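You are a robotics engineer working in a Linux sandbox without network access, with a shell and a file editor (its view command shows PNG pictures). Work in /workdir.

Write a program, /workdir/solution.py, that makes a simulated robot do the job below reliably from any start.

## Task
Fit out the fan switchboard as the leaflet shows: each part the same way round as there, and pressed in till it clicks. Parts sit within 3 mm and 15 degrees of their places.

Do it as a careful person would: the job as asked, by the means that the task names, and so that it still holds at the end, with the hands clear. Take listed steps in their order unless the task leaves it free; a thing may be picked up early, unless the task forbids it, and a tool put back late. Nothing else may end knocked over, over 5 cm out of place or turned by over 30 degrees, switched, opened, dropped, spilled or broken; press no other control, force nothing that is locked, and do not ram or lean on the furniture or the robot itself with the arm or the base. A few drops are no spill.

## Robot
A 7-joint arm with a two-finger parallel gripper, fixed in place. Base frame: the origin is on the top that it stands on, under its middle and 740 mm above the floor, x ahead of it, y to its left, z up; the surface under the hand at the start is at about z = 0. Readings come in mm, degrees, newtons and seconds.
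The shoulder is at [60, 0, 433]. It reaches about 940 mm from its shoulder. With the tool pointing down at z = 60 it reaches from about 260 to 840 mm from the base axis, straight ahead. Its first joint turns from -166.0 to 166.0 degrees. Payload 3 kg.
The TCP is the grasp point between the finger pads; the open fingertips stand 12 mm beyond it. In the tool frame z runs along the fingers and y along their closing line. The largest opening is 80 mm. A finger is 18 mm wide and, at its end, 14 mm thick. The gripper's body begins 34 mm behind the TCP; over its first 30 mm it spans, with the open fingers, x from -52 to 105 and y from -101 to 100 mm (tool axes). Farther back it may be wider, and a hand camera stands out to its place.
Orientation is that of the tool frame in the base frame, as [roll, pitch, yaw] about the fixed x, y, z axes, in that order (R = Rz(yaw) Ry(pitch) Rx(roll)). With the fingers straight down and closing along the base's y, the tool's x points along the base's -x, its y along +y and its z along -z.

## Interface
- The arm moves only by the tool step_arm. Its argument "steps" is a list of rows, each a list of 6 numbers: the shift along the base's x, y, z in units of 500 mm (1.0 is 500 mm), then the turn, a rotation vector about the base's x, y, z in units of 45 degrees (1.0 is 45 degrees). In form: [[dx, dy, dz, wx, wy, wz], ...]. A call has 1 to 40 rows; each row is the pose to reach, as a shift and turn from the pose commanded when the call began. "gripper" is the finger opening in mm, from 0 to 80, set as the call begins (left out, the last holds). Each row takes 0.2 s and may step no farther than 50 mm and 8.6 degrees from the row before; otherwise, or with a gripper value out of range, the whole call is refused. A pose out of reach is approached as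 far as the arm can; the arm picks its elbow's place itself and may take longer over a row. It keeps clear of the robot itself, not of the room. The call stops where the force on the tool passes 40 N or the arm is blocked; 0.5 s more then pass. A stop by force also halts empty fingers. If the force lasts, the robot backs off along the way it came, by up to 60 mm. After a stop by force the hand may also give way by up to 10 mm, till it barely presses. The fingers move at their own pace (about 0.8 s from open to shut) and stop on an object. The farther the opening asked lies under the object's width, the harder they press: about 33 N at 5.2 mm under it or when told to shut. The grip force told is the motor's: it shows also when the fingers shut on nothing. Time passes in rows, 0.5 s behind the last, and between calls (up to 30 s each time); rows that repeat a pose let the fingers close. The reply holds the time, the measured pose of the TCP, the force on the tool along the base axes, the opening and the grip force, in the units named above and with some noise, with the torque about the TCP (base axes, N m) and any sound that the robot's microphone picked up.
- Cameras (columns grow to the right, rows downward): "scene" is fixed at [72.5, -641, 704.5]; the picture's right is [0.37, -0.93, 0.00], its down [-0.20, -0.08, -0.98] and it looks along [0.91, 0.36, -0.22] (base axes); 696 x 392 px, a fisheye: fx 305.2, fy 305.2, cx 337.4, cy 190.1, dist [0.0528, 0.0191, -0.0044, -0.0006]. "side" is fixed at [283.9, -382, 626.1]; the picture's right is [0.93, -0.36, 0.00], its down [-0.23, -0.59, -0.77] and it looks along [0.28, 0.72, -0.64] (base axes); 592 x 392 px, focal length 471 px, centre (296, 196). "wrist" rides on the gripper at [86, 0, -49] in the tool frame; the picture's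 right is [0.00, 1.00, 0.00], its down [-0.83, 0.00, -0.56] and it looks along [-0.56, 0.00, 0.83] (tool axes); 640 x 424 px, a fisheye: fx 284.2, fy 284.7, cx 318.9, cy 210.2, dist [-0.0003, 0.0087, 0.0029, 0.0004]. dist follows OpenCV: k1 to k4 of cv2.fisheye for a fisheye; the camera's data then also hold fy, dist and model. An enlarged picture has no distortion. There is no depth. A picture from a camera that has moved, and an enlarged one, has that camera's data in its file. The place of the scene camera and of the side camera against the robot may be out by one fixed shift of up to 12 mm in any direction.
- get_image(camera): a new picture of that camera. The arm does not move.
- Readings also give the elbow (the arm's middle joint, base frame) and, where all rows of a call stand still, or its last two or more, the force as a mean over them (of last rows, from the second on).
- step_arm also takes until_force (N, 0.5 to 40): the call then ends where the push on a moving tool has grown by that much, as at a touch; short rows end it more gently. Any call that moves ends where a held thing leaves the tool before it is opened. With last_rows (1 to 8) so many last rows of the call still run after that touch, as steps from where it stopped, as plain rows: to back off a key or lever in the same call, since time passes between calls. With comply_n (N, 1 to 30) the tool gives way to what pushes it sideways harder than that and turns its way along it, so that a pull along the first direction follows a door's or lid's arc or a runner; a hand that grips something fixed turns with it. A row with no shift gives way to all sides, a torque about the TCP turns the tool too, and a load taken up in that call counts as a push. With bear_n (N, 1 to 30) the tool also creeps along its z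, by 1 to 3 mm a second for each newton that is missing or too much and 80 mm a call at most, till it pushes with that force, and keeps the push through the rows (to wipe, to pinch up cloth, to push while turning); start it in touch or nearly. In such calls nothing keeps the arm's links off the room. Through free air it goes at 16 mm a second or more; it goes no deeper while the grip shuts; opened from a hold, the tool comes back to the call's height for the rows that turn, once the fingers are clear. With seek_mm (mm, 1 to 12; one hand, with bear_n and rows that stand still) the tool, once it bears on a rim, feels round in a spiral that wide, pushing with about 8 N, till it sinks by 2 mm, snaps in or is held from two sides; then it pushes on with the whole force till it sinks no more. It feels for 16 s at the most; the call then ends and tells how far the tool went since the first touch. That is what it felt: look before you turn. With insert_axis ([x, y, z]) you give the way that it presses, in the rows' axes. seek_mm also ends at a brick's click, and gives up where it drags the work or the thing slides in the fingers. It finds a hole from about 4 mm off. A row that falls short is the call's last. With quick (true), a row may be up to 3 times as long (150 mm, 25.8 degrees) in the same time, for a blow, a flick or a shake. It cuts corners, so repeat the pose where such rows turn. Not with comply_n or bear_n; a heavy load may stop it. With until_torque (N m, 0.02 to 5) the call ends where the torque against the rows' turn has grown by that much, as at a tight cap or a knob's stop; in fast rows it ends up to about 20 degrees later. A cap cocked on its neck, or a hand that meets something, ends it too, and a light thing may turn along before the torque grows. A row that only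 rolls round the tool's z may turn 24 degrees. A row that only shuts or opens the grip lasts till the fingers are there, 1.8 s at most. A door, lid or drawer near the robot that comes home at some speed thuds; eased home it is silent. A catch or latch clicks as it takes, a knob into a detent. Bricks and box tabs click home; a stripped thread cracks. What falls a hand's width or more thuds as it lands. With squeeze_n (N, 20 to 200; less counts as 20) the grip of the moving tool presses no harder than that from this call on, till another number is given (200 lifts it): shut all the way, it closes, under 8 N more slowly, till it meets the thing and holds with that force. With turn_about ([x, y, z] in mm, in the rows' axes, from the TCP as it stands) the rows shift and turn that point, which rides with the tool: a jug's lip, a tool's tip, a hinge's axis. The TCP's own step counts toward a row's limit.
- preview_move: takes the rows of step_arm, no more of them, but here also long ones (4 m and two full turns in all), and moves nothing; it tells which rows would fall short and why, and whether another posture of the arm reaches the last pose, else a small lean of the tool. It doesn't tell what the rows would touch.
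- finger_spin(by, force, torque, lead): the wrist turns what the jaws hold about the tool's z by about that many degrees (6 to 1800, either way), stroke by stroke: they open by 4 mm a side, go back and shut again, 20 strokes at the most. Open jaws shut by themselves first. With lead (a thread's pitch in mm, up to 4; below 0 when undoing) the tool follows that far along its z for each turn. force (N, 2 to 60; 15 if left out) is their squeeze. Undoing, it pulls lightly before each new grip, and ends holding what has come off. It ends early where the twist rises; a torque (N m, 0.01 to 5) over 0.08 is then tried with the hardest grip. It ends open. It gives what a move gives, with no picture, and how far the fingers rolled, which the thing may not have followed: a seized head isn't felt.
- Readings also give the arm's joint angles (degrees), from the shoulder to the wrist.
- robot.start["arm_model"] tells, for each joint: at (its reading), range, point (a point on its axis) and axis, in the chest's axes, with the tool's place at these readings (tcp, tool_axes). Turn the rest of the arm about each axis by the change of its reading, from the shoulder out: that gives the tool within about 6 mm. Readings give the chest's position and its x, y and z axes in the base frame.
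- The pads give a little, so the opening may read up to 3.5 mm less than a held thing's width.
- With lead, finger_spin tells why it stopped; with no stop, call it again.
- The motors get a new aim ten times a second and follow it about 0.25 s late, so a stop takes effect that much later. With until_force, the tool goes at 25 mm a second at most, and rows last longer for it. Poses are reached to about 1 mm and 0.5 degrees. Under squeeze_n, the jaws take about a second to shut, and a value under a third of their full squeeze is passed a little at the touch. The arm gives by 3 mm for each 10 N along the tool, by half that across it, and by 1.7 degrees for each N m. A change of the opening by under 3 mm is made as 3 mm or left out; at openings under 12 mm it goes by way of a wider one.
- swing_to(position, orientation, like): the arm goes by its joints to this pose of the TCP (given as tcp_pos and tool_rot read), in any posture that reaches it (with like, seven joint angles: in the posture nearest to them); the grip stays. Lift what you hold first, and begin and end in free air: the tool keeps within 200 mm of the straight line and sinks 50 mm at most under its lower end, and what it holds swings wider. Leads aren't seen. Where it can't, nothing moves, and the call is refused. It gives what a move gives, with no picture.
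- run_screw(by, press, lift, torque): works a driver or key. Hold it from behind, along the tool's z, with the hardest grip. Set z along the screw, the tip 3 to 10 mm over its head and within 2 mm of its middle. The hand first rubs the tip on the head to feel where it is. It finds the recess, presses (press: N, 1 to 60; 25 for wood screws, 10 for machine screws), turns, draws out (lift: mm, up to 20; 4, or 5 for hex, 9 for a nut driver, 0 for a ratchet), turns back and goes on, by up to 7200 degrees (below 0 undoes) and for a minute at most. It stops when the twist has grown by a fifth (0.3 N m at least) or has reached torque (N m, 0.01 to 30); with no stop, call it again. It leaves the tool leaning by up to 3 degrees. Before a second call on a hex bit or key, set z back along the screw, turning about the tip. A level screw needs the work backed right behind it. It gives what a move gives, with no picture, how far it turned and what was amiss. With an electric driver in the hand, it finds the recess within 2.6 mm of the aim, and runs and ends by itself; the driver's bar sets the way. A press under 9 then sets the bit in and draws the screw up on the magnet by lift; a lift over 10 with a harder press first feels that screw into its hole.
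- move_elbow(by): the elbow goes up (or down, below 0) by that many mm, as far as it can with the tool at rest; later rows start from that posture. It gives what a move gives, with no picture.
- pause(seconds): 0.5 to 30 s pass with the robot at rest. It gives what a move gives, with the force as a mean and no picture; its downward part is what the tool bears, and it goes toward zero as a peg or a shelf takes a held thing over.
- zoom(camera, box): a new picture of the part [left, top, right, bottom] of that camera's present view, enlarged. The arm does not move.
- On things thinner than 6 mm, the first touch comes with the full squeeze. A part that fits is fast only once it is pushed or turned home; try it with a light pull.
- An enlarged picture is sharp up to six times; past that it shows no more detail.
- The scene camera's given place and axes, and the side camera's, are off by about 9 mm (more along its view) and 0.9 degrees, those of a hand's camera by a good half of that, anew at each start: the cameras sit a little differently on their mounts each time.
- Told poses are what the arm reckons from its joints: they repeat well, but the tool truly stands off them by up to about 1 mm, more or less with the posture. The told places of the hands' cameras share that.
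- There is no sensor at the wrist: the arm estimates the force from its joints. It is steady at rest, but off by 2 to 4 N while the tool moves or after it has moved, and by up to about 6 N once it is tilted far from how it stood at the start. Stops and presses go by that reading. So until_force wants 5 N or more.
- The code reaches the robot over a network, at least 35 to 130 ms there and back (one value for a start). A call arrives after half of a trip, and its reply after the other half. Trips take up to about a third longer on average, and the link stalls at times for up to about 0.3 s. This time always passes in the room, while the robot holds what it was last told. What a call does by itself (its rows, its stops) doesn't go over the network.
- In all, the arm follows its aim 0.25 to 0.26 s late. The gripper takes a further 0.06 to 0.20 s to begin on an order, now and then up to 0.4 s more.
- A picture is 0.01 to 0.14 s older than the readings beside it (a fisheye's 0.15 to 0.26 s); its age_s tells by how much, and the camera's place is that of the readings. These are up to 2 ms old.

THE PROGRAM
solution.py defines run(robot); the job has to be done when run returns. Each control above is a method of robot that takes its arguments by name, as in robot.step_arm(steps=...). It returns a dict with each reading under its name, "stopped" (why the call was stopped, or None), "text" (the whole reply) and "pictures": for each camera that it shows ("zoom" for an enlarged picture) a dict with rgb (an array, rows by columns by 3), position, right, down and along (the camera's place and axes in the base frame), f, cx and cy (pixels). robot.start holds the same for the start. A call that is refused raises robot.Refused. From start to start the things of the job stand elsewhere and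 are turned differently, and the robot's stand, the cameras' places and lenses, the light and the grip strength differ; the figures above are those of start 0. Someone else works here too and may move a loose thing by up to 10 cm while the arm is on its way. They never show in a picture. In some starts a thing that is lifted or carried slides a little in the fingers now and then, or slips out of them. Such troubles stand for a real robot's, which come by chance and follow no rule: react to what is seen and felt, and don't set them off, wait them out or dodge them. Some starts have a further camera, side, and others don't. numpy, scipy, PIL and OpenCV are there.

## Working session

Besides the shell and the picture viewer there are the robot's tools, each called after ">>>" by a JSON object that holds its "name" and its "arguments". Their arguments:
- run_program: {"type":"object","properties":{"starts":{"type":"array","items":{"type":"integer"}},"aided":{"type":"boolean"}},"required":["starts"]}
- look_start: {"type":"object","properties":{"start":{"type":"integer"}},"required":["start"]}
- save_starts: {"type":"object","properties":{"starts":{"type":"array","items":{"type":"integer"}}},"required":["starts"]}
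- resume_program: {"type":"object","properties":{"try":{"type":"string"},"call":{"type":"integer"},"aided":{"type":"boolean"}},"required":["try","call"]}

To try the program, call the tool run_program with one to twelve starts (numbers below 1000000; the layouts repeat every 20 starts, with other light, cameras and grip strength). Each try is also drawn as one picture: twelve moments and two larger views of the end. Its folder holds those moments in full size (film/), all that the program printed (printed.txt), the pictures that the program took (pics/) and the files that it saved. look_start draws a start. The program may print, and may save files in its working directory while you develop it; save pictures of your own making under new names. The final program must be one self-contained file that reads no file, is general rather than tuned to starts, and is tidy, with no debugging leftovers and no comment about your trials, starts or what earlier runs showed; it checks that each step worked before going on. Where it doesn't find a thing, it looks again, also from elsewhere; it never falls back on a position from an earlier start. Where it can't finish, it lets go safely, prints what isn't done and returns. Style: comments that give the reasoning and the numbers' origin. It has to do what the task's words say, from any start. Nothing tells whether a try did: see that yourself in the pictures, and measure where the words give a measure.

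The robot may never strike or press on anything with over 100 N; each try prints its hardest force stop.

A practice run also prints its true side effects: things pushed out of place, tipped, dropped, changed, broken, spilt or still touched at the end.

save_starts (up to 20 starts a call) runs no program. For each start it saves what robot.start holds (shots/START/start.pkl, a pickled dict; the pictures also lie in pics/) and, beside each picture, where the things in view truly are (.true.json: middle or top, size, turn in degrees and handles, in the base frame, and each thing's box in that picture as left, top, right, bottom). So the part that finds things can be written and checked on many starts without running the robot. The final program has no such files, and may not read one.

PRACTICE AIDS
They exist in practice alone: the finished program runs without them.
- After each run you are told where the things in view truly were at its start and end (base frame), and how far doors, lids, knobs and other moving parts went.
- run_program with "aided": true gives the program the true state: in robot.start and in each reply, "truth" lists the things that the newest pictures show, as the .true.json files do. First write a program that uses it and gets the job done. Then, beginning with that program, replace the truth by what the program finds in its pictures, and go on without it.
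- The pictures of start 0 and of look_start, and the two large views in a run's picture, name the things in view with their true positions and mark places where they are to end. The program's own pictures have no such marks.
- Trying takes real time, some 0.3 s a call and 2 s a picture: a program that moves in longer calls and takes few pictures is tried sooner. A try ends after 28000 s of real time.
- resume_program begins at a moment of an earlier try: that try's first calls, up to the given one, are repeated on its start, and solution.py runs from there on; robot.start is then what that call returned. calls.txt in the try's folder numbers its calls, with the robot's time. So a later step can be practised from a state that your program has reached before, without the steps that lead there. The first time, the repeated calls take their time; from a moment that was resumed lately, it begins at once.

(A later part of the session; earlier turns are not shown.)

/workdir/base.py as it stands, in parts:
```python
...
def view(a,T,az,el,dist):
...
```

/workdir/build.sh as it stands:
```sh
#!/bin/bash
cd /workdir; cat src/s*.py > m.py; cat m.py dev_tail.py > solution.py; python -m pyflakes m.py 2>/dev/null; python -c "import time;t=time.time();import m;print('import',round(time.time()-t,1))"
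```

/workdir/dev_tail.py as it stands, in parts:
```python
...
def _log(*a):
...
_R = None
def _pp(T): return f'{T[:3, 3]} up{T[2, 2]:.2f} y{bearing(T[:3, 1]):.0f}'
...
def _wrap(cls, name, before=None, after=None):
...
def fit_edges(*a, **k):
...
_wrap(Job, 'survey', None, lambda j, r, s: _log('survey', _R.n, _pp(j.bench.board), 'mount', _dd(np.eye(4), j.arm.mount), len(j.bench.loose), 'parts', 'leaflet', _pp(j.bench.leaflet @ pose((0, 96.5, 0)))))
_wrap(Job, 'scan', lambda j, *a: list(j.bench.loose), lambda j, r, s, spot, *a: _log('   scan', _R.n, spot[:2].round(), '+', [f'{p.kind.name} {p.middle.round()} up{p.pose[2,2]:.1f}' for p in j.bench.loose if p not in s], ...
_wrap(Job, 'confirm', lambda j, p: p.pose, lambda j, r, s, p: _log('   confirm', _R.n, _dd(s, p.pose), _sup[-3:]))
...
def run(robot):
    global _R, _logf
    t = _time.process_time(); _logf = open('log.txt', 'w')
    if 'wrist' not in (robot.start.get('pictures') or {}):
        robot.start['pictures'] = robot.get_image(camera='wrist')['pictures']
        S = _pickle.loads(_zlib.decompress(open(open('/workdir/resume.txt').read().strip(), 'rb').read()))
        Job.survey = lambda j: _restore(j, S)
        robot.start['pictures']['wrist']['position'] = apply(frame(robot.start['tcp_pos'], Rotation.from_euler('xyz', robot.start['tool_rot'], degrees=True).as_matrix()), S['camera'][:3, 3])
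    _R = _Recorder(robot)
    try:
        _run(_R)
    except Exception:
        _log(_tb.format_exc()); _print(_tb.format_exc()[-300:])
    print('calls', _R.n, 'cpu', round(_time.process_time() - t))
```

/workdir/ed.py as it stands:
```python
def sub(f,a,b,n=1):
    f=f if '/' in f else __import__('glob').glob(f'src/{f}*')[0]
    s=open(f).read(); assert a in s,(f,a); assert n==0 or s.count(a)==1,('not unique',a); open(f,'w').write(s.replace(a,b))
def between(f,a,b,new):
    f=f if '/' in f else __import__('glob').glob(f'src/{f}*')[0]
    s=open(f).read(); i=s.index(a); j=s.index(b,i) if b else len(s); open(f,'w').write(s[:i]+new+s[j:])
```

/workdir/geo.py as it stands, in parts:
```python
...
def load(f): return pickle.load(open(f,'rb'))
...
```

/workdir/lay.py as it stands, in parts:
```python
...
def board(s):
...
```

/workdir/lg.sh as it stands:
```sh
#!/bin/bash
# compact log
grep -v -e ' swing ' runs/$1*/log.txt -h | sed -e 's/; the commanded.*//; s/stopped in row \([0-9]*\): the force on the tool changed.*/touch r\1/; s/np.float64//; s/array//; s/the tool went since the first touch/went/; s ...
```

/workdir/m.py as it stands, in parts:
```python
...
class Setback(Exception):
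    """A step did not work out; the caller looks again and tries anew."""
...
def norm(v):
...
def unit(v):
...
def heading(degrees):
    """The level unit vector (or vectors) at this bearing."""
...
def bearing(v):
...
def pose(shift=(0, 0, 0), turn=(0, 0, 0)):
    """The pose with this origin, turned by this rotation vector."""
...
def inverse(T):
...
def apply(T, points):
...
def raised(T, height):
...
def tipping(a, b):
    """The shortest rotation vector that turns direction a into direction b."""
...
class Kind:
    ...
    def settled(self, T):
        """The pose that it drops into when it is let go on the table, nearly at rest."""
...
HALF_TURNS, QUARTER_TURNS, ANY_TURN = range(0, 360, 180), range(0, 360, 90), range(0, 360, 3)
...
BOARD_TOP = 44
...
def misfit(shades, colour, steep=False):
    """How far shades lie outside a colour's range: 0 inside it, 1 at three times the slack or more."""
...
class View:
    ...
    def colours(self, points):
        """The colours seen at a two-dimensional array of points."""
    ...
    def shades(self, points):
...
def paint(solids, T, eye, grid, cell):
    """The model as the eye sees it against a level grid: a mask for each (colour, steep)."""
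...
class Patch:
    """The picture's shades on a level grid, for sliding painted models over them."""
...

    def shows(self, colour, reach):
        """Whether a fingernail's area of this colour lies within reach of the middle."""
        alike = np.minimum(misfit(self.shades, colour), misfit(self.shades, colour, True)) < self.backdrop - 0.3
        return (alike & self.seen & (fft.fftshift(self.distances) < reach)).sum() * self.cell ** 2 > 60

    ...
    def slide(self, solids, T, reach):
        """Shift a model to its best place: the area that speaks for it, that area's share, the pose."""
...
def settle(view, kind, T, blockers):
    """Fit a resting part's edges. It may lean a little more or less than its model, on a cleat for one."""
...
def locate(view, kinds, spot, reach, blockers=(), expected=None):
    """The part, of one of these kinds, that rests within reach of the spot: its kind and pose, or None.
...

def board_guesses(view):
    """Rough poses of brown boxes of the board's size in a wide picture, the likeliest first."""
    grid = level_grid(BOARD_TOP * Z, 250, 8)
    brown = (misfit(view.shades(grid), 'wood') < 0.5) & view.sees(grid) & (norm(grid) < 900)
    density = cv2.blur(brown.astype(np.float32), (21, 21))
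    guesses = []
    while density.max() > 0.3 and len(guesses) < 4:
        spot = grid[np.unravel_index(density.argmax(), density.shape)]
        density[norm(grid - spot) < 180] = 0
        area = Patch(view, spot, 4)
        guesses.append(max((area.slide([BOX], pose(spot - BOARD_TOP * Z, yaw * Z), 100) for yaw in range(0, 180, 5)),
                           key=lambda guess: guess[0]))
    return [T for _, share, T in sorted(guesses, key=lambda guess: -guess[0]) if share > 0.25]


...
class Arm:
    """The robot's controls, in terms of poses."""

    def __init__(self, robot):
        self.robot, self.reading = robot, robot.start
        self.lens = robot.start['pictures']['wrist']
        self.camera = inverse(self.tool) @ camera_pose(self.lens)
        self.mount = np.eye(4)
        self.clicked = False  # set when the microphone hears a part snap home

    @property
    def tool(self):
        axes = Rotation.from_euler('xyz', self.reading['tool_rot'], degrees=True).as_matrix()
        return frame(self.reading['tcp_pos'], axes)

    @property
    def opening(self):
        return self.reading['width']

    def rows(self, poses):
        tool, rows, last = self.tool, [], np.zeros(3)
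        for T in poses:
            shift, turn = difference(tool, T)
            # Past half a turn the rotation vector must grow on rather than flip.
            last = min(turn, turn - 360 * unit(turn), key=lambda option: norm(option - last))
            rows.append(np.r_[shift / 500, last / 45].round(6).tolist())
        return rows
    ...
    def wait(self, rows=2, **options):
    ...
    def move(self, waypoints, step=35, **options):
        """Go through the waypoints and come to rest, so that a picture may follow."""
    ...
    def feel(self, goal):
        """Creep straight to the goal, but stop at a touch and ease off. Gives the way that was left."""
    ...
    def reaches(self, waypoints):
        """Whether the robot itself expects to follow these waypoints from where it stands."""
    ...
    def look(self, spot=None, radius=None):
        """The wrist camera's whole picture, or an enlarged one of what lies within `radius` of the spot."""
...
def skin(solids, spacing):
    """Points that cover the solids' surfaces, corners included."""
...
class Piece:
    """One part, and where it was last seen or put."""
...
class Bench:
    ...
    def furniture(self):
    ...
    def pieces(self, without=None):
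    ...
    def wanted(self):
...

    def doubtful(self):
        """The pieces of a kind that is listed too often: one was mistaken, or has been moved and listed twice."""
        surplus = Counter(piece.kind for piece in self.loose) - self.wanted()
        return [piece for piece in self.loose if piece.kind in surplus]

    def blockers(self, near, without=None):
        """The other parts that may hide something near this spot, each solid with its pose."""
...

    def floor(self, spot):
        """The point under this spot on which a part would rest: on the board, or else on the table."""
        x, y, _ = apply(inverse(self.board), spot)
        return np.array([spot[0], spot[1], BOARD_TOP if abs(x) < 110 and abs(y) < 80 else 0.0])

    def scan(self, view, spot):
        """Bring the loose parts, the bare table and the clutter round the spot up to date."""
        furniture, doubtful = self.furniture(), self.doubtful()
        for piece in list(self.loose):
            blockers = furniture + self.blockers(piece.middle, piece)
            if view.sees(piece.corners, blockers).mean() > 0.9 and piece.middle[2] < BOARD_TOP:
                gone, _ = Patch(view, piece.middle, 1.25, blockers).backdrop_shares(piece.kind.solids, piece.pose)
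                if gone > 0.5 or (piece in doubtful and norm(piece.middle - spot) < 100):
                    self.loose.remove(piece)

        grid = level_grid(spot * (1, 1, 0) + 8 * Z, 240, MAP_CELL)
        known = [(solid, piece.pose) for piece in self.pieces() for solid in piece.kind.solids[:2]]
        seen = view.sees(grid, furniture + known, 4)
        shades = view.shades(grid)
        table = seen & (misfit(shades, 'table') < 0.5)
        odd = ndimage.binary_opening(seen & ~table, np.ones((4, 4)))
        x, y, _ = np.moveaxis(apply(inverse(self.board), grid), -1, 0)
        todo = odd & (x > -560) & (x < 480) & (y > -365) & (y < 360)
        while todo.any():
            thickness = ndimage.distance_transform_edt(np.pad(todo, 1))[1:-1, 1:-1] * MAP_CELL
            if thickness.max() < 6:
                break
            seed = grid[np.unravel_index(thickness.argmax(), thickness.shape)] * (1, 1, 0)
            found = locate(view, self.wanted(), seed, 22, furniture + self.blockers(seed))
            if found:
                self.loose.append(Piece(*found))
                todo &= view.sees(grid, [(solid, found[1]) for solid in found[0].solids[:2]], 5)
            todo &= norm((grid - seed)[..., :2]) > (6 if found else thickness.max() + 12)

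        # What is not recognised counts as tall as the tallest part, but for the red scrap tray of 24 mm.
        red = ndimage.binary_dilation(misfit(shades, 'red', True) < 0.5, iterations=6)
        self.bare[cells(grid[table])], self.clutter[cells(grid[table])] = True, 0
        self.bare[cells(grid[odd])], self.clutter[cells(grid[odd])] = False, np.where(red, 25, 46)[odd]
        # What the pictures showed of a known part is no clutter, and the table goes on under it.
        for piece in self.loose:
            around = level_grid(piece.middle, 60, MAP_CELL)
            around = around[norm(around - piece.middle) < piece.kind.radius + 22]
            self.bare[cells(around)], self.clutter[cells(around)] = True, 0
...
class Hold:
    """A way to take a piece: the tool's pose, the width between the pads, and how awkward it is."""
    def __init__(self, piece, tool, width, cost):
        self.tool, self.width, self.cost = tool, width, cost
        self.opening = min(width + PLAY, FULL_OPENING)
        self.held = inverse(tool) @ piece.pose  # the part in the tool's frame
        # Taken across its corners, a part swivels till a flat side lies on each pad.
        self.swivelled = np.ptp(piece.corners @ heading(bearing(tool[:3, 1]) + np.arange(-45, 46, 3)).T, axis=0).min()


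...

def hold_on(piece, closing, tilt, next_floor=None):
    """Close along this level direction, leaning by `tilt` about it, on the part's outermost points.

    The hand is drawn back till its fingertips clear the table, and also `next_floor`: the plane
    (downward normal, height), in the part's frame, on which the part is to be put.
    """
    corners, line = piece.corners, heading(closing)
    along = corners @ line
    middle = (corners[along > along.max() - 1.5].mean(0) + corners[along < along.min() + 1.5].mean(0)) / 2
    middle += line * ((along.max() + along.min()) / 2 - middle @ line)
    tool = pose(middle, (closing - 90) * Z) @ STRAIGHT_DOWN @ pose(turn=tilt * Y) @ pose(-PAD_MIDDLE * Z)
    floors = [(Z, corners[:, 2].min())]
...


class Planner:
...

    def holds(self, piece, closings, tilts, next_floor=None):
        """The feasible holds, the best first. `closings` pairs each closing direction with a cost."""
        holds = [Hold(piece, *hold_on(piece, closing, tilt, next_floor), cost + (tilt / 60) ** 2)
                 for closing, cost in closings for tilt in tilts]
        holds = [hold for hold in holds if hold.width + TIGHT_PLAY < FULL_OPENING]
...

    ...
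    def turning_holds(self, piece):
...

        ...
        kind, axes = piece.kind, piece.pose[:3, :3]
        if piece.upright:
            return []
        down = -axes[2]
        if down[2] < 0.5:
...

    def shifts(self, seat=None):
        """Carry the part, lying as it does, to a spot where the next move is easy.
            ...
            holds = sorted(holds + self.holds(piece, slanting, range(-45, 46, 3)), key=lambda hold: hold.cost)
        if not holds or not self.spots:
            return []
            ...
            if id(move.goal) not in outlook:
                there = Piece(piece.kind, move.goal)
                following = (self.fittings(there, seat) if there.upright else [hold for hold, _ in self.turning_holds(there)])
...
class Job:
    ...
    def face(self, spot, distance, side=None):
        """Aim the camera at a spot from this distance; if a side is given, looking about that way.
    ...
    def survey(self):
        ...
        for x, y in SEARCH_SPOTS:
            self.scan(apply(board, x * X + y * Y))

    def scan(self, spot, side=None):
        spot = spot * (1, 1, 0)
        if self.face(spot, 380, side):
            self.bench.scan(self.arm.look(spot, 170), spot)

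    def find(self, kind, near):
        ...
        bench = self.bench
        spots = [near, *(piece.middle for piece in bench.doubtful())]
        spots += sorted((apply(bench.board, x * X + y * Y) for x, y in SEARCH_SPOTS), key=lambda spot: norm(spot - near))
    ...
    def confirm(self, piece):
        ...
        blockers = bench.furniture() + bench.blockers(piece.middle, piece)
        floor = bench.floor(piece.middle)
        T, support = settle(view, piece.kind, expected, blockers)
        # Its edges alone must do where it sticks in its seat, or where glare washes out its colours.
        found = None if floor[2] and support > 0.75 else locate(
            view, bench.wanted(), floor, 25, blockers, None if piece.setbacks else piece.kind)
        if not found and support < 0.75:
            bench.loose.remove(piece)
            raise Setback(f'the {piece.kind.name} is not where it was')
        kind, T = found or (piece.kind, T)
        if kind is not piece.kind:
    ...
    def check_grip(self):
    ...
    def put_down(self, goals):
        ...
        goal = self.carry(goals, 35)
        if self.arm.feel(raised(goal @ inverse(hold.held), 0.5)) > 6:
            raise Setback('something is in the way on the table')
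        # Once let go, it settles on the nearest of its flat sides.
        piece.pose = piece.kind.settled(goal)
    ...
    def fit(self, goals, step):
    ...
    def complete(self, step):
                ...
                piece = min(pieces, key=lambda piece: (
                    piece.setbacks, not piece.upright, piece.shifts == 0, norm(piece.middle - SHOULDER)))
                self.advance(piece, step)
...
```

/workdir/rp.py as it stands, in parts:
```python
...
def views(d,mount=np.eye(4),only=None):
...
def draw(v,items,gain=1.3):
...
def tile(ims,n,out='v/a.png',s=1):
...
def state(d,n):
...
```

```bash
cd /workdir && rm -rf src_017 && cp -r src src_017 && cat > /tmp/e.py <<'EOF'
import sys; sys.path.insert(0,'/workdir')
from ed import *
sub('s3','''    def shows(self, colour, reach):''','''    def expect(self, solids, T):
        """Count a known thing as backdrop, wherever it shows in its own colours."""
        for key, mask in paint(solids, T, self.view.eye, self.grid, self.cell).items():
            mask = ndimage.binary_dilation(mask, iterations=2)
            self.backdrop[mask] = np.minimum(self.backdrop[mask], misfit(self.shades[mask], *key))

    def shows(self, colour, reach):''')
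sub('s3','''def board_guesses(view):''','''def leanings(kind):
    """Poses about the part's middle, some 25 degrees apart, that cover every way in which it may lean."""
    rises = np.linspace(1, -1, 64)
    axes = heading(np.arange(64) * 137.5) * np.sqrt(1 - rises ** 2)[:, None] + rises[:, None] * Z  # a sunflower spiral
    return [pose(turn=tipping(Z, axis)) @ pose(turn=spin * Z) @ pose(-kind.middle)
            for axis in axes for spin in range(0, kind.turns[1], 30)]


def locate_fallen(view, kind, spot, reach, blockers, scenery):
    """The pose of a part that may lean any way, on a rim, in a hole or on other parts; None if it is not seen.

    Its middle is sought at about the spot's height. `scenery` lists the known things round it, as (solids, pose).
    """
    for reach in (reach, 15):
        area = Patch(view, spot, (reach + 50) / 64, blockers, ('table', 'wood'))
        for solids, T in scenery:
            area.expect(solids, T)
        if not any(area.shows(solid.colour, reach + kind.radius) for solid in kind.solids[:2]):
            return None
        guesses = sorted((area.slide(kind.solids, pose(spot) @ T, reach) for T in leanings(kind)),
                         key=lambda guess: -guess[0])
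        spot = apply(guesses[0][2], kind.middle)
    fits = []
    for guess in guesses[:12]:
        for step in (12, 6, 3):
            middle = apply(guess[2], kind.middle)
            turned = [pose(middle, step * axis) @ pose(-middle) @ guess[2] for axis in (X, -X, Y, -Y, Z, -Z)]
            guess = max([guess] + [area.slide(kind.solids, T, 5) for T in turned], key=lambda guess: guess[0])
        T = guess[2]
        for spread in ((1.5, 1.5, 20, 12, 12, 12), (3, 3, 20, 4, 4, 4)):
            middle = apply(T, kind.middle)
            T, support = fit_edges(view, kind.solids, T, spread, pose(middle, tipping(Z, unit(view.eye - middle))), blockers)
        score, share, _ = area.slide(kind.solids, T, 0)
        fits.append((score * support ** 2, share, support, T))
    _, share, support, T = max(fits, key=lambda fit: fit[0])
    return T if share > 0.25 and support > 0.6 else None


def board_guesses(view):''')

sub('s5','''    @property
    def upright(self):
        return self.pose[2, 2] > 0.97
''','''    @property
    def upright(self):
        return self.pose[2, 2] > 0.97

    @property
    def perched(self):
        """Whether it rests on anything but the table alone."""
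        return norm(apply(self.kind.settled(self.pose), self.kind.corners) - self.corners).max() > 4
''')
sub('s5','''    def doubtful(self):''','''    def lost(self):
        return self.wanted() - Counter(piece.kind for piece in self.loose)

    def doubtful(self):''')
sub('s5','''    def floor(self, spot):
        """The point under this spot on which a part would rest: on the board, or else on the table."""
        x, y, _ = apply(inverse(self.board), spot)
        return np.array([spot[0], spot[1], BOARD_TOP if abs(x) < 110 and abs(y) < 80 else 0.0])

    def scan(self, view, spot):
        """Bring the loose parts, the bare table and the clutter round the spot up to date."""
''','''    def fallen(self, view, kind, spot, reach, without=None):
        scenery = [(piece.kind.solids + piece.kind.marks, piece.pose) for piece in self.pieces(without)
                   if norm(piece.middle - spot) < reach + 80]
        return locate_fallen(view, kind, spot, reach, self.furniture() + self.blockers(spot, without), scenery)

    def seek_fallen(self, view, spot, reach):
        for kind in self.lost():
            T = self.fallen(view, kind, spot, reach)
            if T is not None:
                self.loose.append(Piece(kind, T))
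                return kind, T
        return None

    def scan(self, view, spot, thorough):
        """Bring the loose parts, the bare table and the clutter round the spot up to date.

        A thorough scan also seeks lost parts on the board, and leaning on other things.
        """
''')
sub('s5','''                    self.loose.remove(piece)

        grid =''','''                    self.loose.remove(piece)
        if thorough and norm(spot - self.board[:3, 3]) < 200:
            self.seek_fallen(view, apply(self.board, (BOARD_TOP + 18) * Z), 130)

        grid =''')
sub('s5','''                self.loose.append(Piece(*found))
                todo &=''','''                self.loose.append(Piece(*found))
            elif thorough:
                found = self.seek_fallen(view, seed + 20 * Z, 25)
            if found:
                todo &=''')

sub('s6','''        self.swivelled = np.ptp(piece.corners @ heading(bearing(tool[:3, 1]) + np.arange(-45, 46, 3)).T, axis=0).min()
''','''        self.swivelled = np.ptp(piece.corners @ heading(bearing(tool[:3, 1]) + np.arange(-45, 46, 3)).T, axis=0).min()
''')
sub('s6','''def hold_on(piece, closing, tilt, next_floor=None):
    """Close along this level direction, leaning by `tilt` about it, on the part's outermost points.

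    The hand is drawn back till its fingertips clear the table, and also `next_floor`: the plane
    (downward normal, height), in the part's frame, on which the part is to be put.
    """
    corners, line = piece.corners, heading(closing)
''','''def hold_on(piece, corners, closing, tilt, next_floor=None):
    """Close along this level direction, leaning by `tilt` about it, on the outermost of these points of the part.

    The hand is drawn back till its fingertips clear the lowest of them, and also `next_floor`: the
    plane (downward normal, height), in the part's frame, on which the part is to be put.
    """
    line = heading(closing)
''')
sub('s6','''    def holds(self, piece, closings, tilts, next_floor=None):
        """The feasible holds, the best first. `closings` pairs each closing direction with a cost."""
        holds = [Hold(piece, *hold_on(piece, closing, tilt, next_floor), cost + (tilt / 60) ** 2)
''','''    def holds(self, piece, closings, tilts, next_floor=None, points=None):
        """The feasible holds, the best first. `closings` pairs each closing direction with a cost."""
        points = piece.corners if points is None else points
        holds = [Hold(piece, *hold_on(piece, points, closing, tilt, next_floor), cost + (tilt / 60) ** 2)
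''')
between('s6','''    def shifts(self, seat=None):''','''        if not holds or not self.spots:''','''    def shifting_holds(self):
        """Any hold will do, even a slanting one across the part's corners where the arm barely reaches."""
        piece = self.piece
        level = [(bearing(piece.pose[:3, k]), cost) for k, cost in enumerate((0.3, 0, 1.2)) if abs(piece.pose[2, k]) < 0.3]
        square = [(way + half, cost) for way, cost in level for half in HALF_TURNS]
        if piece.kind.round and abs(piece.pose[2, 2]) > 0.9:
            square = [(way, 0) for way in range(0, 360, 20)]
        slanting = [(way + off, cost + 1.5 + abs(off) / 15) for way, cost in square[:4]
                    for off in (-45, -30, -20, -10, 10, 20, 30)]
        holds = self.holds(piece, square, range(-50, 51, 5))
        if not holds or holds[0].cost > 2.5:
            holds = sorted(holds + self.holds(piece, slanting, range(-45, 46, 3)), key=lambda hold: hold.cost)
        return holds

    def lifting_holds(self):
        """Holds on as much of a perched part as the fingers can get at, best where its sides face the pads."""
        piece, holds = self.piece, []
        ways = np.arange(0, 360, 7.5)
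        local = abs(heading(ways) @ piece.pose[:3, :3])
        facing = np.maximum(norm(local[:, :2]), local[:, 2]) if piece.kind.round else (local * (1, 1, 0.97)).max(1)
        costs = np.degrees(np.arccos(facing.clip(0, 1))) / 12
        points = apply(piece.pose, skin(piece.kind.solids, 3))
        bottom, top = points[:, 2].min(), points[:, 2].max()
        for level in np.arange(bottom, top - 7, 3):
            closings = [(way, cost + 25 / (top - level)) for way, cost in zip(ways, costs) if cost < costs.min() + 2]
            holds += self.holds(piece, closings, (-20, 0, 20), points=points[points[:, 2] >= level])
        for hold in holds:
            hold.swivelled = min(hold.width, np.ptp(piece.kind.solids[0].corners, axis=0).min())
        return sorted(holds, key=lambda hold: hold.cost)

    def shifts(self, seat=None):
        """Carry the part, lying as it does, to a spot where the next move is easy."""
        piece = self.piece
        holds = self.lifting_holds() if piece.perched else self.shifting_holds()
''')
sub('s6','there = Piece(piece.kind, move.goal)','there = Piece(piece.kind, piece.kind.settled(move.goal))')
sub('s6','''        if piece.upright:
            return []
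        down = -axes[2]''','''        if piece.upright or piece.perched:
            return []
        down = -axes[2]''')

sub('s7','''    def scan(self, spot, side=None):
        spot = spot * (1, 1, 0)
        if self.face(spot, 380, side):
            self.bench.scan(self.arm.look(spot, 170), spot)
''','''    def scan(self, spot, side=None, thorough=True):
        spot = spot * (1, 1, 0)
        if self.face(spot, 380, side):
            self.bench.scan(self.arm.look(spot, 170), spot, thorough)
''')
sub('s7','self.scan(apply(board, x * X + y * Y))','self.scan(apply(board, x * X + y * Y), thorough=False)')
sub('s7',"spots = [near, *(piece.middle for piece in bench.doubtful())]","spots = [near, bench.board[:3, 3], *(piece.middle for piece in bench.doubtful())]")
between('s7','''        floor = bench.floor(piece.middle)''','''        if not found and support < 0.75:''','''        T, support = settle(view, piece.kind, expected, blockers)
        found = None if piece.perched else locate(
            view, bench.wanted(), piece.middle * (1, 1, 0), 25, blockers, None if piece.setbacks else piece.kind)
        if not found and support < 0.85 and (piece.perched or piece.setbacks):
            fallen = bench.fallen(view, piece.kind, piece.middle, 25, piece)
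            found = None if fallen is None else (piece.kind, fallen)
        # Its edges alone must do where it sticks in its seat, or where glare washes out its colours.
''')
sub('s7','''        if self.arm.feel(raised(goal @ inverse(hold.held), 0.5)) > 6:
            raise Setback('something is in the way on the table')
''','''        left = self.arm.feel(raised(goal @ inverse(hold.held), 0.5))
        self.check_grip()
        # A perched part rights itself between the pads, and may then hang lower.
        if left > (20 if piece.perched else 6):
            raise Setback('something is in the way on the table')
''')
sub('s7',"piece.setbacks, not piece.upright, piece.shifts == 0,","not piece.perched, piece.setbacks, not piece.upright, piece.shifts == 0,")
EOF
python /tmp/e.py && cat >> dev_tail.py <<'EOF'


# ---- test of the recovery: let go of the part over the board
_DROPS = float(open('/workdir/drops.txt').read()) if _os.path.exists('/workdir/drops.txt') else 0
_J = [None, False, None, {}]
def _fit_before(j, goals, step):
    if _J[2] is None: _J[2] = np.random.default_rng(int(abs(j.bench.board[0, 3]) * 1000))
    _J[0] = j; _J[1] = step not in _J[3] and _J[2].random() < _DROPS; _J[3][step] = 1
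_wrap(Job, 'fit', _fit_before)
_wrap(Job, 'press_in', lambda j, *a: _J.__setitem__(1, False))
_st = Arm.step
def _step(self, poses, **options):
    j, armed, rng, _ = _J
    if armed and j.load:
        local = [apply(inverse(j.bench.board) @ T @ j.load[1].held, j.load[0].kind.middle) for T in poses]
        over = [k for k, p in enumerate(local) if abs(p[0]) < 135 and abs(p[1]) < 105 and (k == 0 or norm(p - local[k - 1]) > 1)]
        if over and rng.random() < 0.5:
            k = rng.choice(over); _J[1] = False
            _st(self, poses[:k + 1])
            _log('   INJECT', _R.n, j.load[0].kind.name, local[k])
            _st(self, [raised(pose(rng.normal(0, 5, 3)) @ poses[min(k + 1, len(poses) - 1)], 8)] * 2, gripper=self.opening + 8)
            _st(self, [raised(self.tool, 10)] * 3)
            return 'the held thing left the tool (test)'
    return _st(self, poses, **options)
Arm.step = _step
_rc = Job.recover
def _recover(j):
    if j.load and j.arm.opening > j.load[1].width + 3:
        j.arm.move([raised(j.arm.tool, 30)]); j.arm.wait(gripper=0)
    return _rc(j)
Job.recover = _recover
_wrap(Bench, 'fallen', None, lambda b, r, s, v, kind, spot, reach, *a: _log('      fallen', _R.n, kind.name, reach, None if r is None else _pp(inverse(b.board) @ r)))
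EOF
sed -i "s/_wrap(Job, 'scan', lambda j, \*a: list(j.bench.loose), lambda j, r, s, spot, \*a:/_wrap(Job, 'scan', lambda j, *a, **k: list(j.bench.loose), lambda j, r, s, spot, *a, **k:/" dev_tail.py && echo 0.6 > drops.txt && ./build.sh && python -c "import solution" && grep -n "'scan'" dev_tail.py | cut -c1-120; cat t2.py | head -40
```

```text
import 0.8
81:_wrap(Job, 'scan', lambda j, *a, **k: list(j.bench.loose), lambda j, r, s, spot, *a, **k: _log('   scan', _R.n, spot[
from rp import *
import t_scan,re,sys
# re-run survey scans and all confirms of earlier tries with the present vision
for d in sorted(glob.glob(f'runs/{sys.argv[1]}*')):
    d=d[5:]; s=int(d.split('start')[1])
    L=open(f'runs/{d}/log.txt').read(); ns=[int(x) for x in re.findall(r'scan (\d+)',L.split('survey')[0])]
    b,mount=state(d,ns[-1]); b.loose=[]; b.bare[:]=False; b.clutter=np.zeros(b.bare.shape,np.float32)
    for n,v in views(d,mount,set(ns)).items(): b.scan(v,v.eye-v.pose[:3,2]*v.eye[2]/v.pose[2,2])
    print(d,len(b.loose),[x for x in t_scan.check(b,s) if 'as' not in x or x.split(' as ')[0] not in x.split(' as ')[1]])
```

>>> {"name": "run_program", "arguments": {"starts": [18,19]}}

```text
start 18: the program ran to its end; ended at 2332 s after 1368 calls; force stops 0; side effects: none; picture: runs/018_start18/film.png
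truly, at the start (base frame, mm): white switch module middle [429.0, -422.0, 11.0], turned -95.0 degrees; white switch module middle [412.0, -166.0, 11.0], turned 74.0 degrees; white switch module middle [577.0, -115.0, 11.0], turned 29.0 degrees; white switch module middle [659.0, -271.0, 11.0], turned -148.0 degrees; red indicator module middle [621.0, -480.0, 11.0], turned 179.0 degrees; ivory fuse holder middle [531.0, -366.0, 11.0], turned -97.0 degrees; cream fan regulator middle [175.0, -258.0, 20.0], turned -6.0 degrees; grey dimmer module middle [26.0, -216.0, 11.0], turned 48.0 degrees; white socket module middle [65.0, -464.0, 15.0], turned -127.0 degrees; green fuse carrier middle [547.0, -185.0, 8.0], turned -146.0 degrees; blue regulator knob middle [113.0, -330.0, 8.0], turned 132.0 degrees; black dimmer knob middle [221.0, -97.0, 8.0], turned -148.0 degrees; leaflet middle [337.0, -577.0, 133.0], turned -179.0 degrees
truly, at the end (base frame, mm): white switch module middle [364.0, -320.0, 42.0], turned -180.0 degrees; white switch module middle [424.0, -320.0, 42.0], turned -180.0 degrees; white switch module middle [394.0, -319.0, 42.0], turned 180.0 degrees; white switch module middle [334.0, -319.0, 42.0], turned 180.0 degrees; red indicator module middle [304.0, -320.0, 41.0], turned 0.0 degrees; ivory fuse holder middle [274.0, -320.0, 39.0], turned -180.0 degrees; cream fan regulator middle [412.0, -247.0, 44.0], turned 180.0 degrees; grey dimmer module middle [349.0, -248.0, 44.0], turned 0.0 degrees; white socket module middle [286.0, -247.0, 39.0], turned 180.0 degrees; green fuse carrier middle [274.0, -320.0, 57.0], turned 0.0 degrees; blue regulator knob middle [412.0, -247.0, 63.0], turned 180.0 degrees; black dimmer knob middle [349.0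, -248.0, 63.0], turned 149.0 degrees; fan switchboard middle [349.0, -283.0, 23.0], turned -180.0 degrees; leaflet middle [337.0, -577.0, 133.0], turned -179.0 degrees
Step 1: the arm was stopped: the held thing left the tool (test).
Step 2: the arm was stopped: the held thing left the tool (test).
Step 3: the arm was stopped: the held thing left the tool (test).
Step 4: the arm was stopped: the held thing left the tool (test).
Step 5: the arm was stopped: the held thing left the tool (test).
Step 5: the arm was stopped: stopped in row 13: the held thing left the tool; the commanded pose is now the measured one.
Step 6: the arm was stopped: the held thing left the tool (test).
Step 7: the arm was stopped: stopped in row 14: the held thing left the tool; the commanded pose is now the measured one.
Step 7: the arm was stopped: stopped in row 23: the held thing left the tool; the commanded pose is now the measured one.
Step 7: the arm was stopped: the held thing left the tool (test).
Step 8: the arm was stopped: the held thing left the tool (test).
Step 9: the arm was stopped: the held thing left the tool (test).
Step 11: the arm was stopped: the held thing left the tool (test).
Step 12: the arm was stopped: the held thing left the tool (test).
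All parts are fitted.
calls 1368 cpu 195

start 19: the program ran to its end; ended at 5577 s after 2877 calls; force stops 0; side effects: none; picture: runs/018_start19/film.png
truly, at the start (base frame, mm): white switch module middle [673.0, 314.0, 11.0], turned 55.0 degrees; white switch module middle [639.0, 93.0, 11.0], turned 134.0 degrees; white switch module middle [532.0, 362.0, 11.0], turned -43.0 degrees; white switch module middle [689.0, 222.0, 11.0], turned -32.0 degrees; red indicator module middle [638.0, 399.0, 11.0], turned 89.0 degrees; ivory fuse holder middle [775.0, 275.0, 11.0], turned 105.0 degrees; cream fan regulator middle [336.0, -74.0, 20.0], turned -38.0 degrees; grey dimmer module middle [270.0, 135.0, 11.0], turned 87.0 degrees; white socket module middle [439.0, -81.0, 15.0], turned -125.0 degrees; green fuse carrier middle [726.0, 406.0, 8.0], turned -173.0 degrees; blue regulator knob middle [566.0, 33.0, 8.0], turned -40.0 degrees; black dimmer knob middle [491.0, -48.0, 8.0], turned 49.0 degrees; fan switchboard middle [448.0, 118.0, 23.0], turned -135.0 degrees
truly, at the end (base frame, mm): white switch module middle [463.0, 81.0, 42.0], turned -135.0 degrees; white switch module middle [527.0, 144.0, 42.0], turned -134.0 degrees; white switch module middle [505.0, 123.0, 42.0], turned -135.0 degrees; white switch module middle [484.0, 102.0, 42.0], turned -135.0 degrees; red indicator module middle [442.0, 60.0, 41.0], turned 45.0 degrees; ivory fuse holder middle [473.0, 192.0, 27.0], turned 44.0 degrees; cream fan regulator middle [364.0, 324.0, 20.0], turned -73.0 degrees; grey dimmer module middle [422.0, 142.0, 44.0], turned 46.0 degrees; white socket module middle [378.0, 98.0, 39.0], turned -135.0 degrees;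 green fuse carrier middle [726.0, 406.0, 8.0], turned -173.0 degrees; blue regulator knob middle [566.0, 33.0, 8.0], turned -40.0 degrees; black dimmer knob middle [422.0, 142.0, 63.0], turned 123.0 degrees; fan switchboard middle [448.0, 117.0, 23.0], turned -135.0 degrees
 it was.
Step 6: the ivory fuse holder is not where it was.
Step 6: the ivory fuse holder is not where it was.
Step 6: the ivory fuse holder is not where it was.
Step 8: the arm was stopped: the held thing left the tool (test).
Step 8: the cream fan regulator is not where it was.
Step 8: the cream fan regulator does not go in.
Step 8: the cream fan regulator does not go in.
Step 8: the cream fan regulator does not go in.
Step 8: the cream fan regulator does not go in.
Step 8: the cream fan regulator does not go in.
Step 8: the cream fan regulator does not go in.
Step 8: the cream fan regulator does not go in.
Step 8: the cream fan regulator does not go in.
Step 8: the cream fan regulator does not go in.
Step 8: the cream fan regulator does not go in.
Step 8: the cream fan regulator does not go in.
Step 9: the arm was stopped: the held thing left the tool (test).
Step 10: the arm was stopped: the held thing left the tool (test).
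Step 6: the ivory fuse holder is not where it was.
Step 6: the ivory fuse holder is not where it was.
Step 6: the ivory fuse holder is not where it was.
Step 6: the fingers did not close on the ivory fuse holder as planned.
Step 6: the fingers did not close on the ivory fuse holder as planned.
Step 6: the fingers did not close on the ivory fuse holder as planned.
Step 6: the ivory fuse holder is not where it was.
Step 6: the ivory fuse holder is not where it was.
Step 6: the ivory fuse holder is not where it was.
Step 6: the ivory fuse holder is not where it was.
Step 6: the ivory fuse holder is not where it was.
Step 6: the ivory fuse holder is not where it was.
Step 6: the ivory fuse holder is not where it was.
Step 6: the ivory fuse holder is not where it was.
Step 8: the cream fan regulator does not go in.
Step 8: the cream fan regulator does not go in.
Step 8: the cream fan regulator does not go in.
Step 8: the cream fan regulator does not go in.
Step 8: the cream fan regulator does not go in.
Step 8: the cream fan regulator does not go in.
Step 8: the cream fan regulator does not go in.
Step 8: the cream fan regulator does not go in.
Step 8: the cream fan regulator does not go in.
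Step 8: the cream fan regulator does not go in.
Step 8: the cream fan regulator does not go in.
Step 8: the cream fan regulator does not go in.
Step 8: the cream fan regulator does not go in.
Step 8: the cream fan regulator does not go in.
Not fitted: ivory fuse holder, green fuse carrier, cream fan regulator, blue regulator knob.
calls 2877 cpu 509
```

```bash
cd /workdir; ./lg.sh 018_start18 170 | grep -e INJECT -e fallen -e SETBACK -e '^==' | cut -c1-150 | head -90
```

```text
== 77 t139 step 0 white switch [ 418.2 -150. 9.2] up0.11 y164
== 98 t180 step 0 white switch [446. -96.3 9.1] up0.12 y-73
== 120 t217 step 0 white switch [460. -92. 0.] up1.00 y107
 INJECT 139 white switch [-75. 36. 83.8]
 SETBACK 141 in travel the arm was stopped: the held thing left the tool (test)
 fallen 150 white switch 130 [-76.3 39.4 54.1] up0.10 y60
== 150 t264 step 0 white switch [ 427. -322.6 54.1] up0.10 y-120
== 170 t306 step 0 white switch [445.9 -96.4 9.1] up0.12 y107
== 192 t343 step 0 white switch [460. -92. 0.] up1.00 y-73
== 216 t385 step 1 white switch [ 592.5 -105.9 9.2] up0.11 y119
== 234 t417 step 1 white switch [526.2 -60.3 0. ] up1.00 y83
 INJECT 250 white switch [-132.9 -89.5 114.7]
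 SETBACK 252 in travel the arm was stopped: the held thing left the tool (test)
 fallen 263 white switch 130 None
== 263 t458 step 1 white switch [ 524.3 -163.8 9.1] up0.12 y-128
== 285 t501 step 1 white switch [477.5 -73.5 9.1] up0.12 y80
== 303 t529 step 1 white switch [500. -68. 0.] up1.00 y-99
== 327 t569 step 2 white switch [ 427. -439.5 9.1] up0.12 y-5
== 355 t630 step 2 white switch [477.5 -73.5 9.1] up0.12 y-100
== 373 t660 step 2 white switch [492. -68. 0.] up1.00 y81
 INJECT 387 white switch [-104.2 -91.1 114.9]
 SETBACK 389 in travel the arm was stopped: the held thing left the tool (test)
 fallen 400 white switch 130 None
== 400 t701 step 2 white switch [382.5 -31.9 9.1] up0.12 y113
== 420 t737 step 2 white switch [469.5 -73.4 9.1] up0.12 y-100
== 438 t765 step 2 white switch [492. -68. 0.] up1.00 y81
== 462 t810 step 3 white switch [ 646.3 -280.7 9.1] up0.12 y122
== 482 t843 step 3 white switch [ 620. -276. 0.] up1.00 y-116
 INJECT 496 white switch [-130.8 36. 115.6]
 SETBACK 498 in travel the arm was stopped: the held thing left the tool (test)
 fallen 509 white switch 130 None
== 509 t883 step 3 white switch [ 531.9 -272.3 18.7] up0.17 y-107
== 529 t925 step 3 white switch [477.6 -73.5 18.7] up0.17 y-10
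== 551 t965 step 3 white switch [500. -68. 0.] up1.00 y171
== 585 t1014 step 4 red indicator [ 605.9 -480. 9.1] up0.12 y89
== 599 t1038 step 4 red indicator [ 607.4 -269.8 9.1] up0.12 y64
== 621 t1073 step 4 red indicator [500. -68. 0.] up1.00 y-99
 INJECT 635 red indicator [-83.1 -80. 113.7]
 SETBACK 637 in travel the arm was stopped: the held thing left the tool (test)
 fallen 648 red indicator 130 None
== 648 t1114 step 4 red indicator [467. -4.7 9. ] up0.12 y-71
 SETBACK 664 in travel the arm was stopped: stopped in row 13: the held thing left the tool
== 673 t1161 step 4 red indicator [468.7 -25.2 9.1] up0.12 y114
== 695 t1198 step 4 red indicator [501. -36.1 0. ] up1.00 y-95
== 730 t1263 step 5 ivory fuse holder [ 531.3 -380.7 9.1] up0.12 y173
== 749 t1300 step 5 ivory fuse holder [ 567.7 -300.7 9.1] up0.12 y59
== 773 t1348 step 5 ivory fuse holder [ 580. -300. 0.] up1.00 y-180
 INJECT 785 ivory fuse holder [ 75. 36. 114.5]
 SETBACK 787 in travel the arm was stopped: the held thing left the tool (test)
 fallen 798 ivory fuse holder 130 None
 fallen 802 ivory fuse holder 130 [75.1 41.7 38.1] up0.88 y90
== 802 t1392 step 5 ivory fuse holder [ 275.6 -325. 38.1] up0.88 y-90
== 822 t1433 step 5 ivory fuse holder [485.9 -66.3 0. ] up1.00 y80
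== 848 t1480 step 6 green fuse carrier [ 537. -192.1 7.9] up-0.00 y124
 SETBACK 860 in travel the arm was stopped: stopped in row 14: the held thing left the tool
== 867 t1512 step 6 green fuse carrier [ 440.7 -158.2 7.9] up0.00 y-152
 SETBACK 877 in travel the arm was stopped: stopped in row 23: the held thing left the tool
 fallen 886 green fuse carrier 130 None
== 886 t1543 step 6 green fuse carrier [ 467.2 -126.4 7.9] up-0.00 y-81
== 910 t1584 step 6 green fuse carrier [479.5 -89.3 8. ] up-0.00 y78
== 930 t1622 step 6 green fuse carrier [493.8 -92.4 0. ] up1.00 y-102
 INJECT 949 green fuse carrier [75.8 36. 81.7]
 SETBACK 951 in fit the arm was stopped: the held thing left the tool (test)
 fallen 962 green fuse carrier 130 None
== 962 t1667 step 6 green fuse carrier [ 190.6 -358.8 8. ] up-0.01 y-76
== 984 t1707 step 6 green fuse carrier [493.8 -92.4 0. ] up1.00 y-102
== 1008 t1744 step 7 cream fan regulator [ 174.4 -258.5 -0. ] up1.00 y84
 INJECT 1020 cream fan regulator [ 68.6 -8.8 112.9]
 SETBACK 1022 in travel the arm was stopped: the held thing left the tool (test)
 fallen 1031 cream fan regulator 130 [ 63.5 -28.2 37.9] up0.88 y0
== 1031 t1778 step 7 cream fan regulator [ 287.2 -255.1 37.9] up0.88 y-180
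== 1056 t1822 step 7 cream fan regulator [482. -89.9 0. ] up1.00 y78
== 1080 t1858 step 8 grey dimmer [ 39.8 -201.8 9.1] up0.11 y-43
== 1112 t1912 step 8 grey dimmer [492. -92. 0.] up1.00 y-102
 INJECT 1127 grey dimmer [ 0. -36. 82.9]
 SETBACK 1129 in travel the arm was stopped: the held thing left the tool (test)
 fallen 1138 grey dimmer 130 [ -4.2 -38.9 45.1] up0.73 y-77
== 1138 t1948 step 8 grey dimmer [ 354.9 -244.4 45.1] up0.73 y103
== 1158 t1989 step 8 grey dimmer [489.1 -93.2 9.1] up0.12 y-98
== 1176 t2017 step 8 grey dimmer [500. -92. 0.] up1.00 y78
== 1200 t2053 step 9 white socket [ 64.6 -464.7 -0. ] up1.00 y143
== 1224 t2096 step 10 black dimmer knob [222.2 -97.8 -0. ] up1.00 y90
== 1238 t2124 step 10 black dimmer knob [492. -92. 0.] up1.00 y108
 INJECT 1248 black dimmer knob [-53.9 -76.7 74.1]
 SETBACK 1250 in travel the arm was stopped: the held thing left the tool (test)
 fallen 1259 black dimmer knob 130 None
== 1259 t2152 step 10 black dimmer knob [408.3 -88.7 0.1] up1.00 y90
== 1284 t2192 step 11 blue regulator knob [ 113. -330.5 0. ] up1.00 y90
 INJECT 1310 blue regulator knob [-21.1 76.3 107.9]
 SETBACK 1312 in travel the arm was stopped: the held thing left the tool (test)
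```

```bash
cd /workdir && ./lg.sh 018_start19 170 | grep -e INJECT -e fallen -e SETBACK | cut -c1-150 | head -60
```

```text
 INJECT 174 white switch [-44.3 35.9 103.2]
 SETBACK 176 in travel the arm was stopped: the held thing left the tool (test)
 fallen 185 white switch 130 [-36.7 53.4 54.3] up0.63 y-64
 fallen 189 white switch 25 [-40.5 53.4 49.4] up0.62 y-73
 INJECT 325 white switch [-110.9 -30.7 114.4]
 SETBACK 327 in travel the arm was stopped: the held thing left the tool (test)
 fallen 336 white switch 130 None
 fallen 340 white switch 130 None
 fallen 344 white switch 130 None
 fallen 352 white switch 130 None
 INJECT 500 ivory fuse holder [-14.4 5.4 114.2]
 SETBACK 502 in travel the arm was stopped: the held thing left the tool (test)
 fallen 513 ivory fuse holder 130 [-59. -15.8 44.5] up0.63 y-139
 fallen 517 ivory fuse holder 25 None
 SETBACK 517 in confirm the ivory fuse holder is not where it was
 fallen 524 ivory fuse holder 130 [-63.4 -14.3 45.3] up0.46 y-142
 fallen 530 ivory fuse holder 25 None
 SETBACK 530 in confirm the ivory fuse holder is not where it was
 fallen 537 ivory fuse holder 130 None
 fallen 541 ivory fuse holder 130 None
 fallen 545 ivory fuse holder 130 None
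 fallen 555 ivory fuse holder 130 [-62.2 -16.8 49.7] up0.15 y-171
 fallen 559 ivory fuse holder 25 [-65.4 -17.7 41. ] up0.17 y-1
 SETBACK 564 in take the fingers did not close on the ivory fuse holder as planned
 fallen 578 ivory fuse holder 25 None
 SETBACK 578 in confirm the ivory fuse holder is not where it was
 fallen 585 ivory fuse holder 130 [-67. -19.7 37.4] up0.60 y-124
 fallen 593 ivory fuse holder 25 None
 SETBACK 593 in confirm the ivory fuse holder is not where it was
 fallen 600 ivory fuse holder 130 None
 fallen 604 ivory fuse holder 130 None
 fallen 608 ivory fuse holder 130 None
 fallen 616 ivory fuse holder 130 [-70.7 -13.9 30.2] up-0.03 y167
 fallen 623 ivory fuse holder 25 None
 SETBACK 623 in confirm the ivory fuse holder is not where it was
 fallen 630 ivory fuse holder 130 [-61.9 -15.4 49.4] up0.54 y-134
 fallen 638 ivory fuse holder 25 None
 SETBACK 638 in confirm the ivory fuse holder is not where it was
 fallen 645 ivory fuse holder 130 None
 fallen 649 ivory fuse holder 130 None
 fallen 653 ivory fuse holder 130 None
 fallen 663 ivory fuse holder 130 [-67.1 -16.6 40.4] up0.11 y-175
 fallen 671 ivory fuse holder 25 None
 SETBACK 671 in confirm the ivory fuse holder is not where it was
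 fallen 679 ivory fuse holder 130 [-59.1 -13. 49.7] up0.48 y-132
 fallen 683 ivory fuse holder 25 None
 SETBACK 683 in confirm the ivory fuse holder is not where it was
 fallen 690 ivory fuse holder 130 [-67.1 -19.7 38.7] up0.53 y-133
 fallen 698 ivory fuse holder 25 None
 SETBACK 698 in confirm the ivory fuse holder is not where it was
 fallen 705 ivory fuse holder 130 None
 fallen 709 ivory fuse holder 130 None
 fallen 713 ivory fuse holder 130 None
 fallen 721 ivory fuse holder 130 [-71.3 -13. 32. ] up-0.08 y160
 fallen 728 ivory fuse holder 25 None
 SETBACK 728 in confirm the ivory fuse holder is not where it was
 fallen 735 ivory fuse holder 130 [-60.1 -16. 48.4] up0.54 y-126
 fallen 743 ivory fuse holder 25 None
 SETBACK 743 in confirm the ivory fuse holder is not where it was
 INJECT 761 cream fan regulator [-52.7 38.8 114. ]
```

View /workdir/runs/018_start19/film.png

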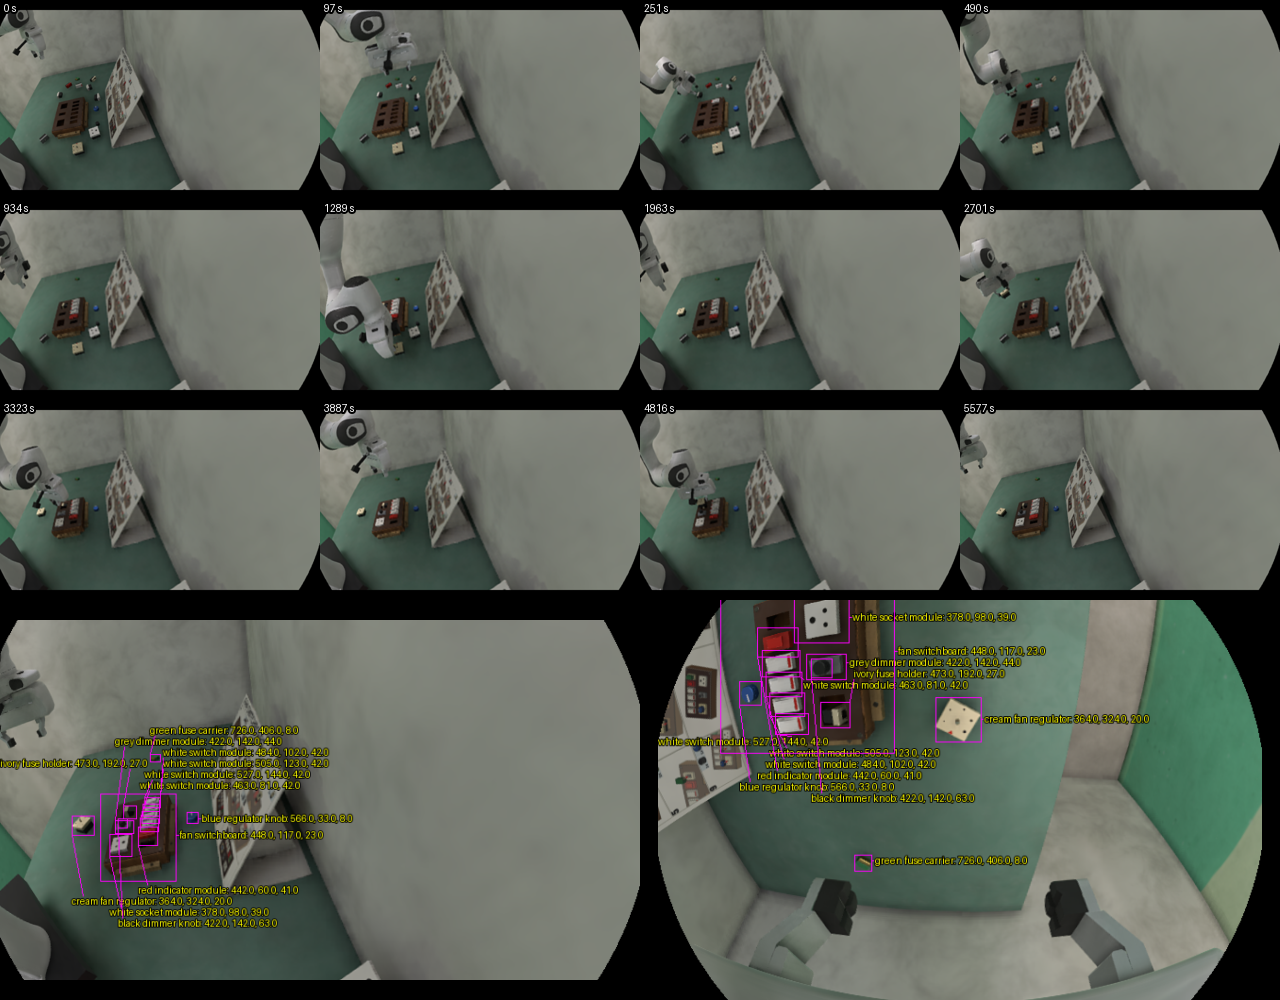

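```bash
cd /workdir && cat > /tmp/a.py <<'EOF'
import sys; sys.path.insert(0,'/workdir')
from rp import *
d='018_start19'
b,mount=state(d,600)
V=views(d,mount,{513,517,559,578,593,185})
tile([draw(V[n],[],1.5) for n in sorted(V)],3,s=0.7)
EOF
python /tmp/a.py; ./lg.sh 018_start19 200 | sed -n '/^== 555/,/^== 585/p'; ls -la runs/018_start19 | head -8; du -sh runs; df -h . | tail -1
```

```text
== 555 t951 step 5 ivory fuse holder [480.1 173.9 49.7] up0.15 y54
 fallen 559 ivory fuse holder 25 [-65.4 -17.7 41. ] up0.17 y-1
 confirm 559 [-0.7 9.3 0.1] [ 0.3 1.5 -19.8] [0.44, 0.38, 0.41]
 SETBACK 564 in take the fingers did not close on the ivory fuse holder as planned
PRINT Step 6: the fingers did not close on the ivory fuse holder as planned.
 scan 571 [470. 185.] + [] - []
== 571 t979 step 5 ivory fuse holder [481.8 176.8 41. ] up0.17 y44
 fallen 578 ivory fuse holder 25 None
 SETBACK 578 in confirm the ivory fuse holder is not where it was
PRINT Step 6: the ivory fuse holder is not where it was.
 fallen 585 ivory fuse holder 130 [-67. -19.7 37.4] up0.60 y-124
 scan 585 [470. 184.] + ['ivory fuse holder [475. 189. 46.] up0.6'] - []
== 585 t1006 step 5 ivory fuse holder [481.5 179.3 37.4] up0.60 y101
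total 152604
drwxr-xr-x  4 agent agent      4096 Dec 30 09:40 .
drwxr-xr-x 37 agent agent      4096 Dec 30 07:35 ..
-rw-r--r--  1 agent agent 151467833 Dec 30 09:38 calls.pkl
-rw-r--r--  1 agent agent     64867 Jan  1  1970 calls.txt
-rw-r--r--  1 agent agent     37544 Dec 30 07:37 ck_0066.z
-rw-r--r--  1 agent agent     37550 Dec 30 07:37 ck_0081.z
-rw-r--r--  1 agent agent     37507 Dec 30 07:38 ck_0105.z
2.3G	runs
/dev/vda        252G  4.0G   78G   5% /
```

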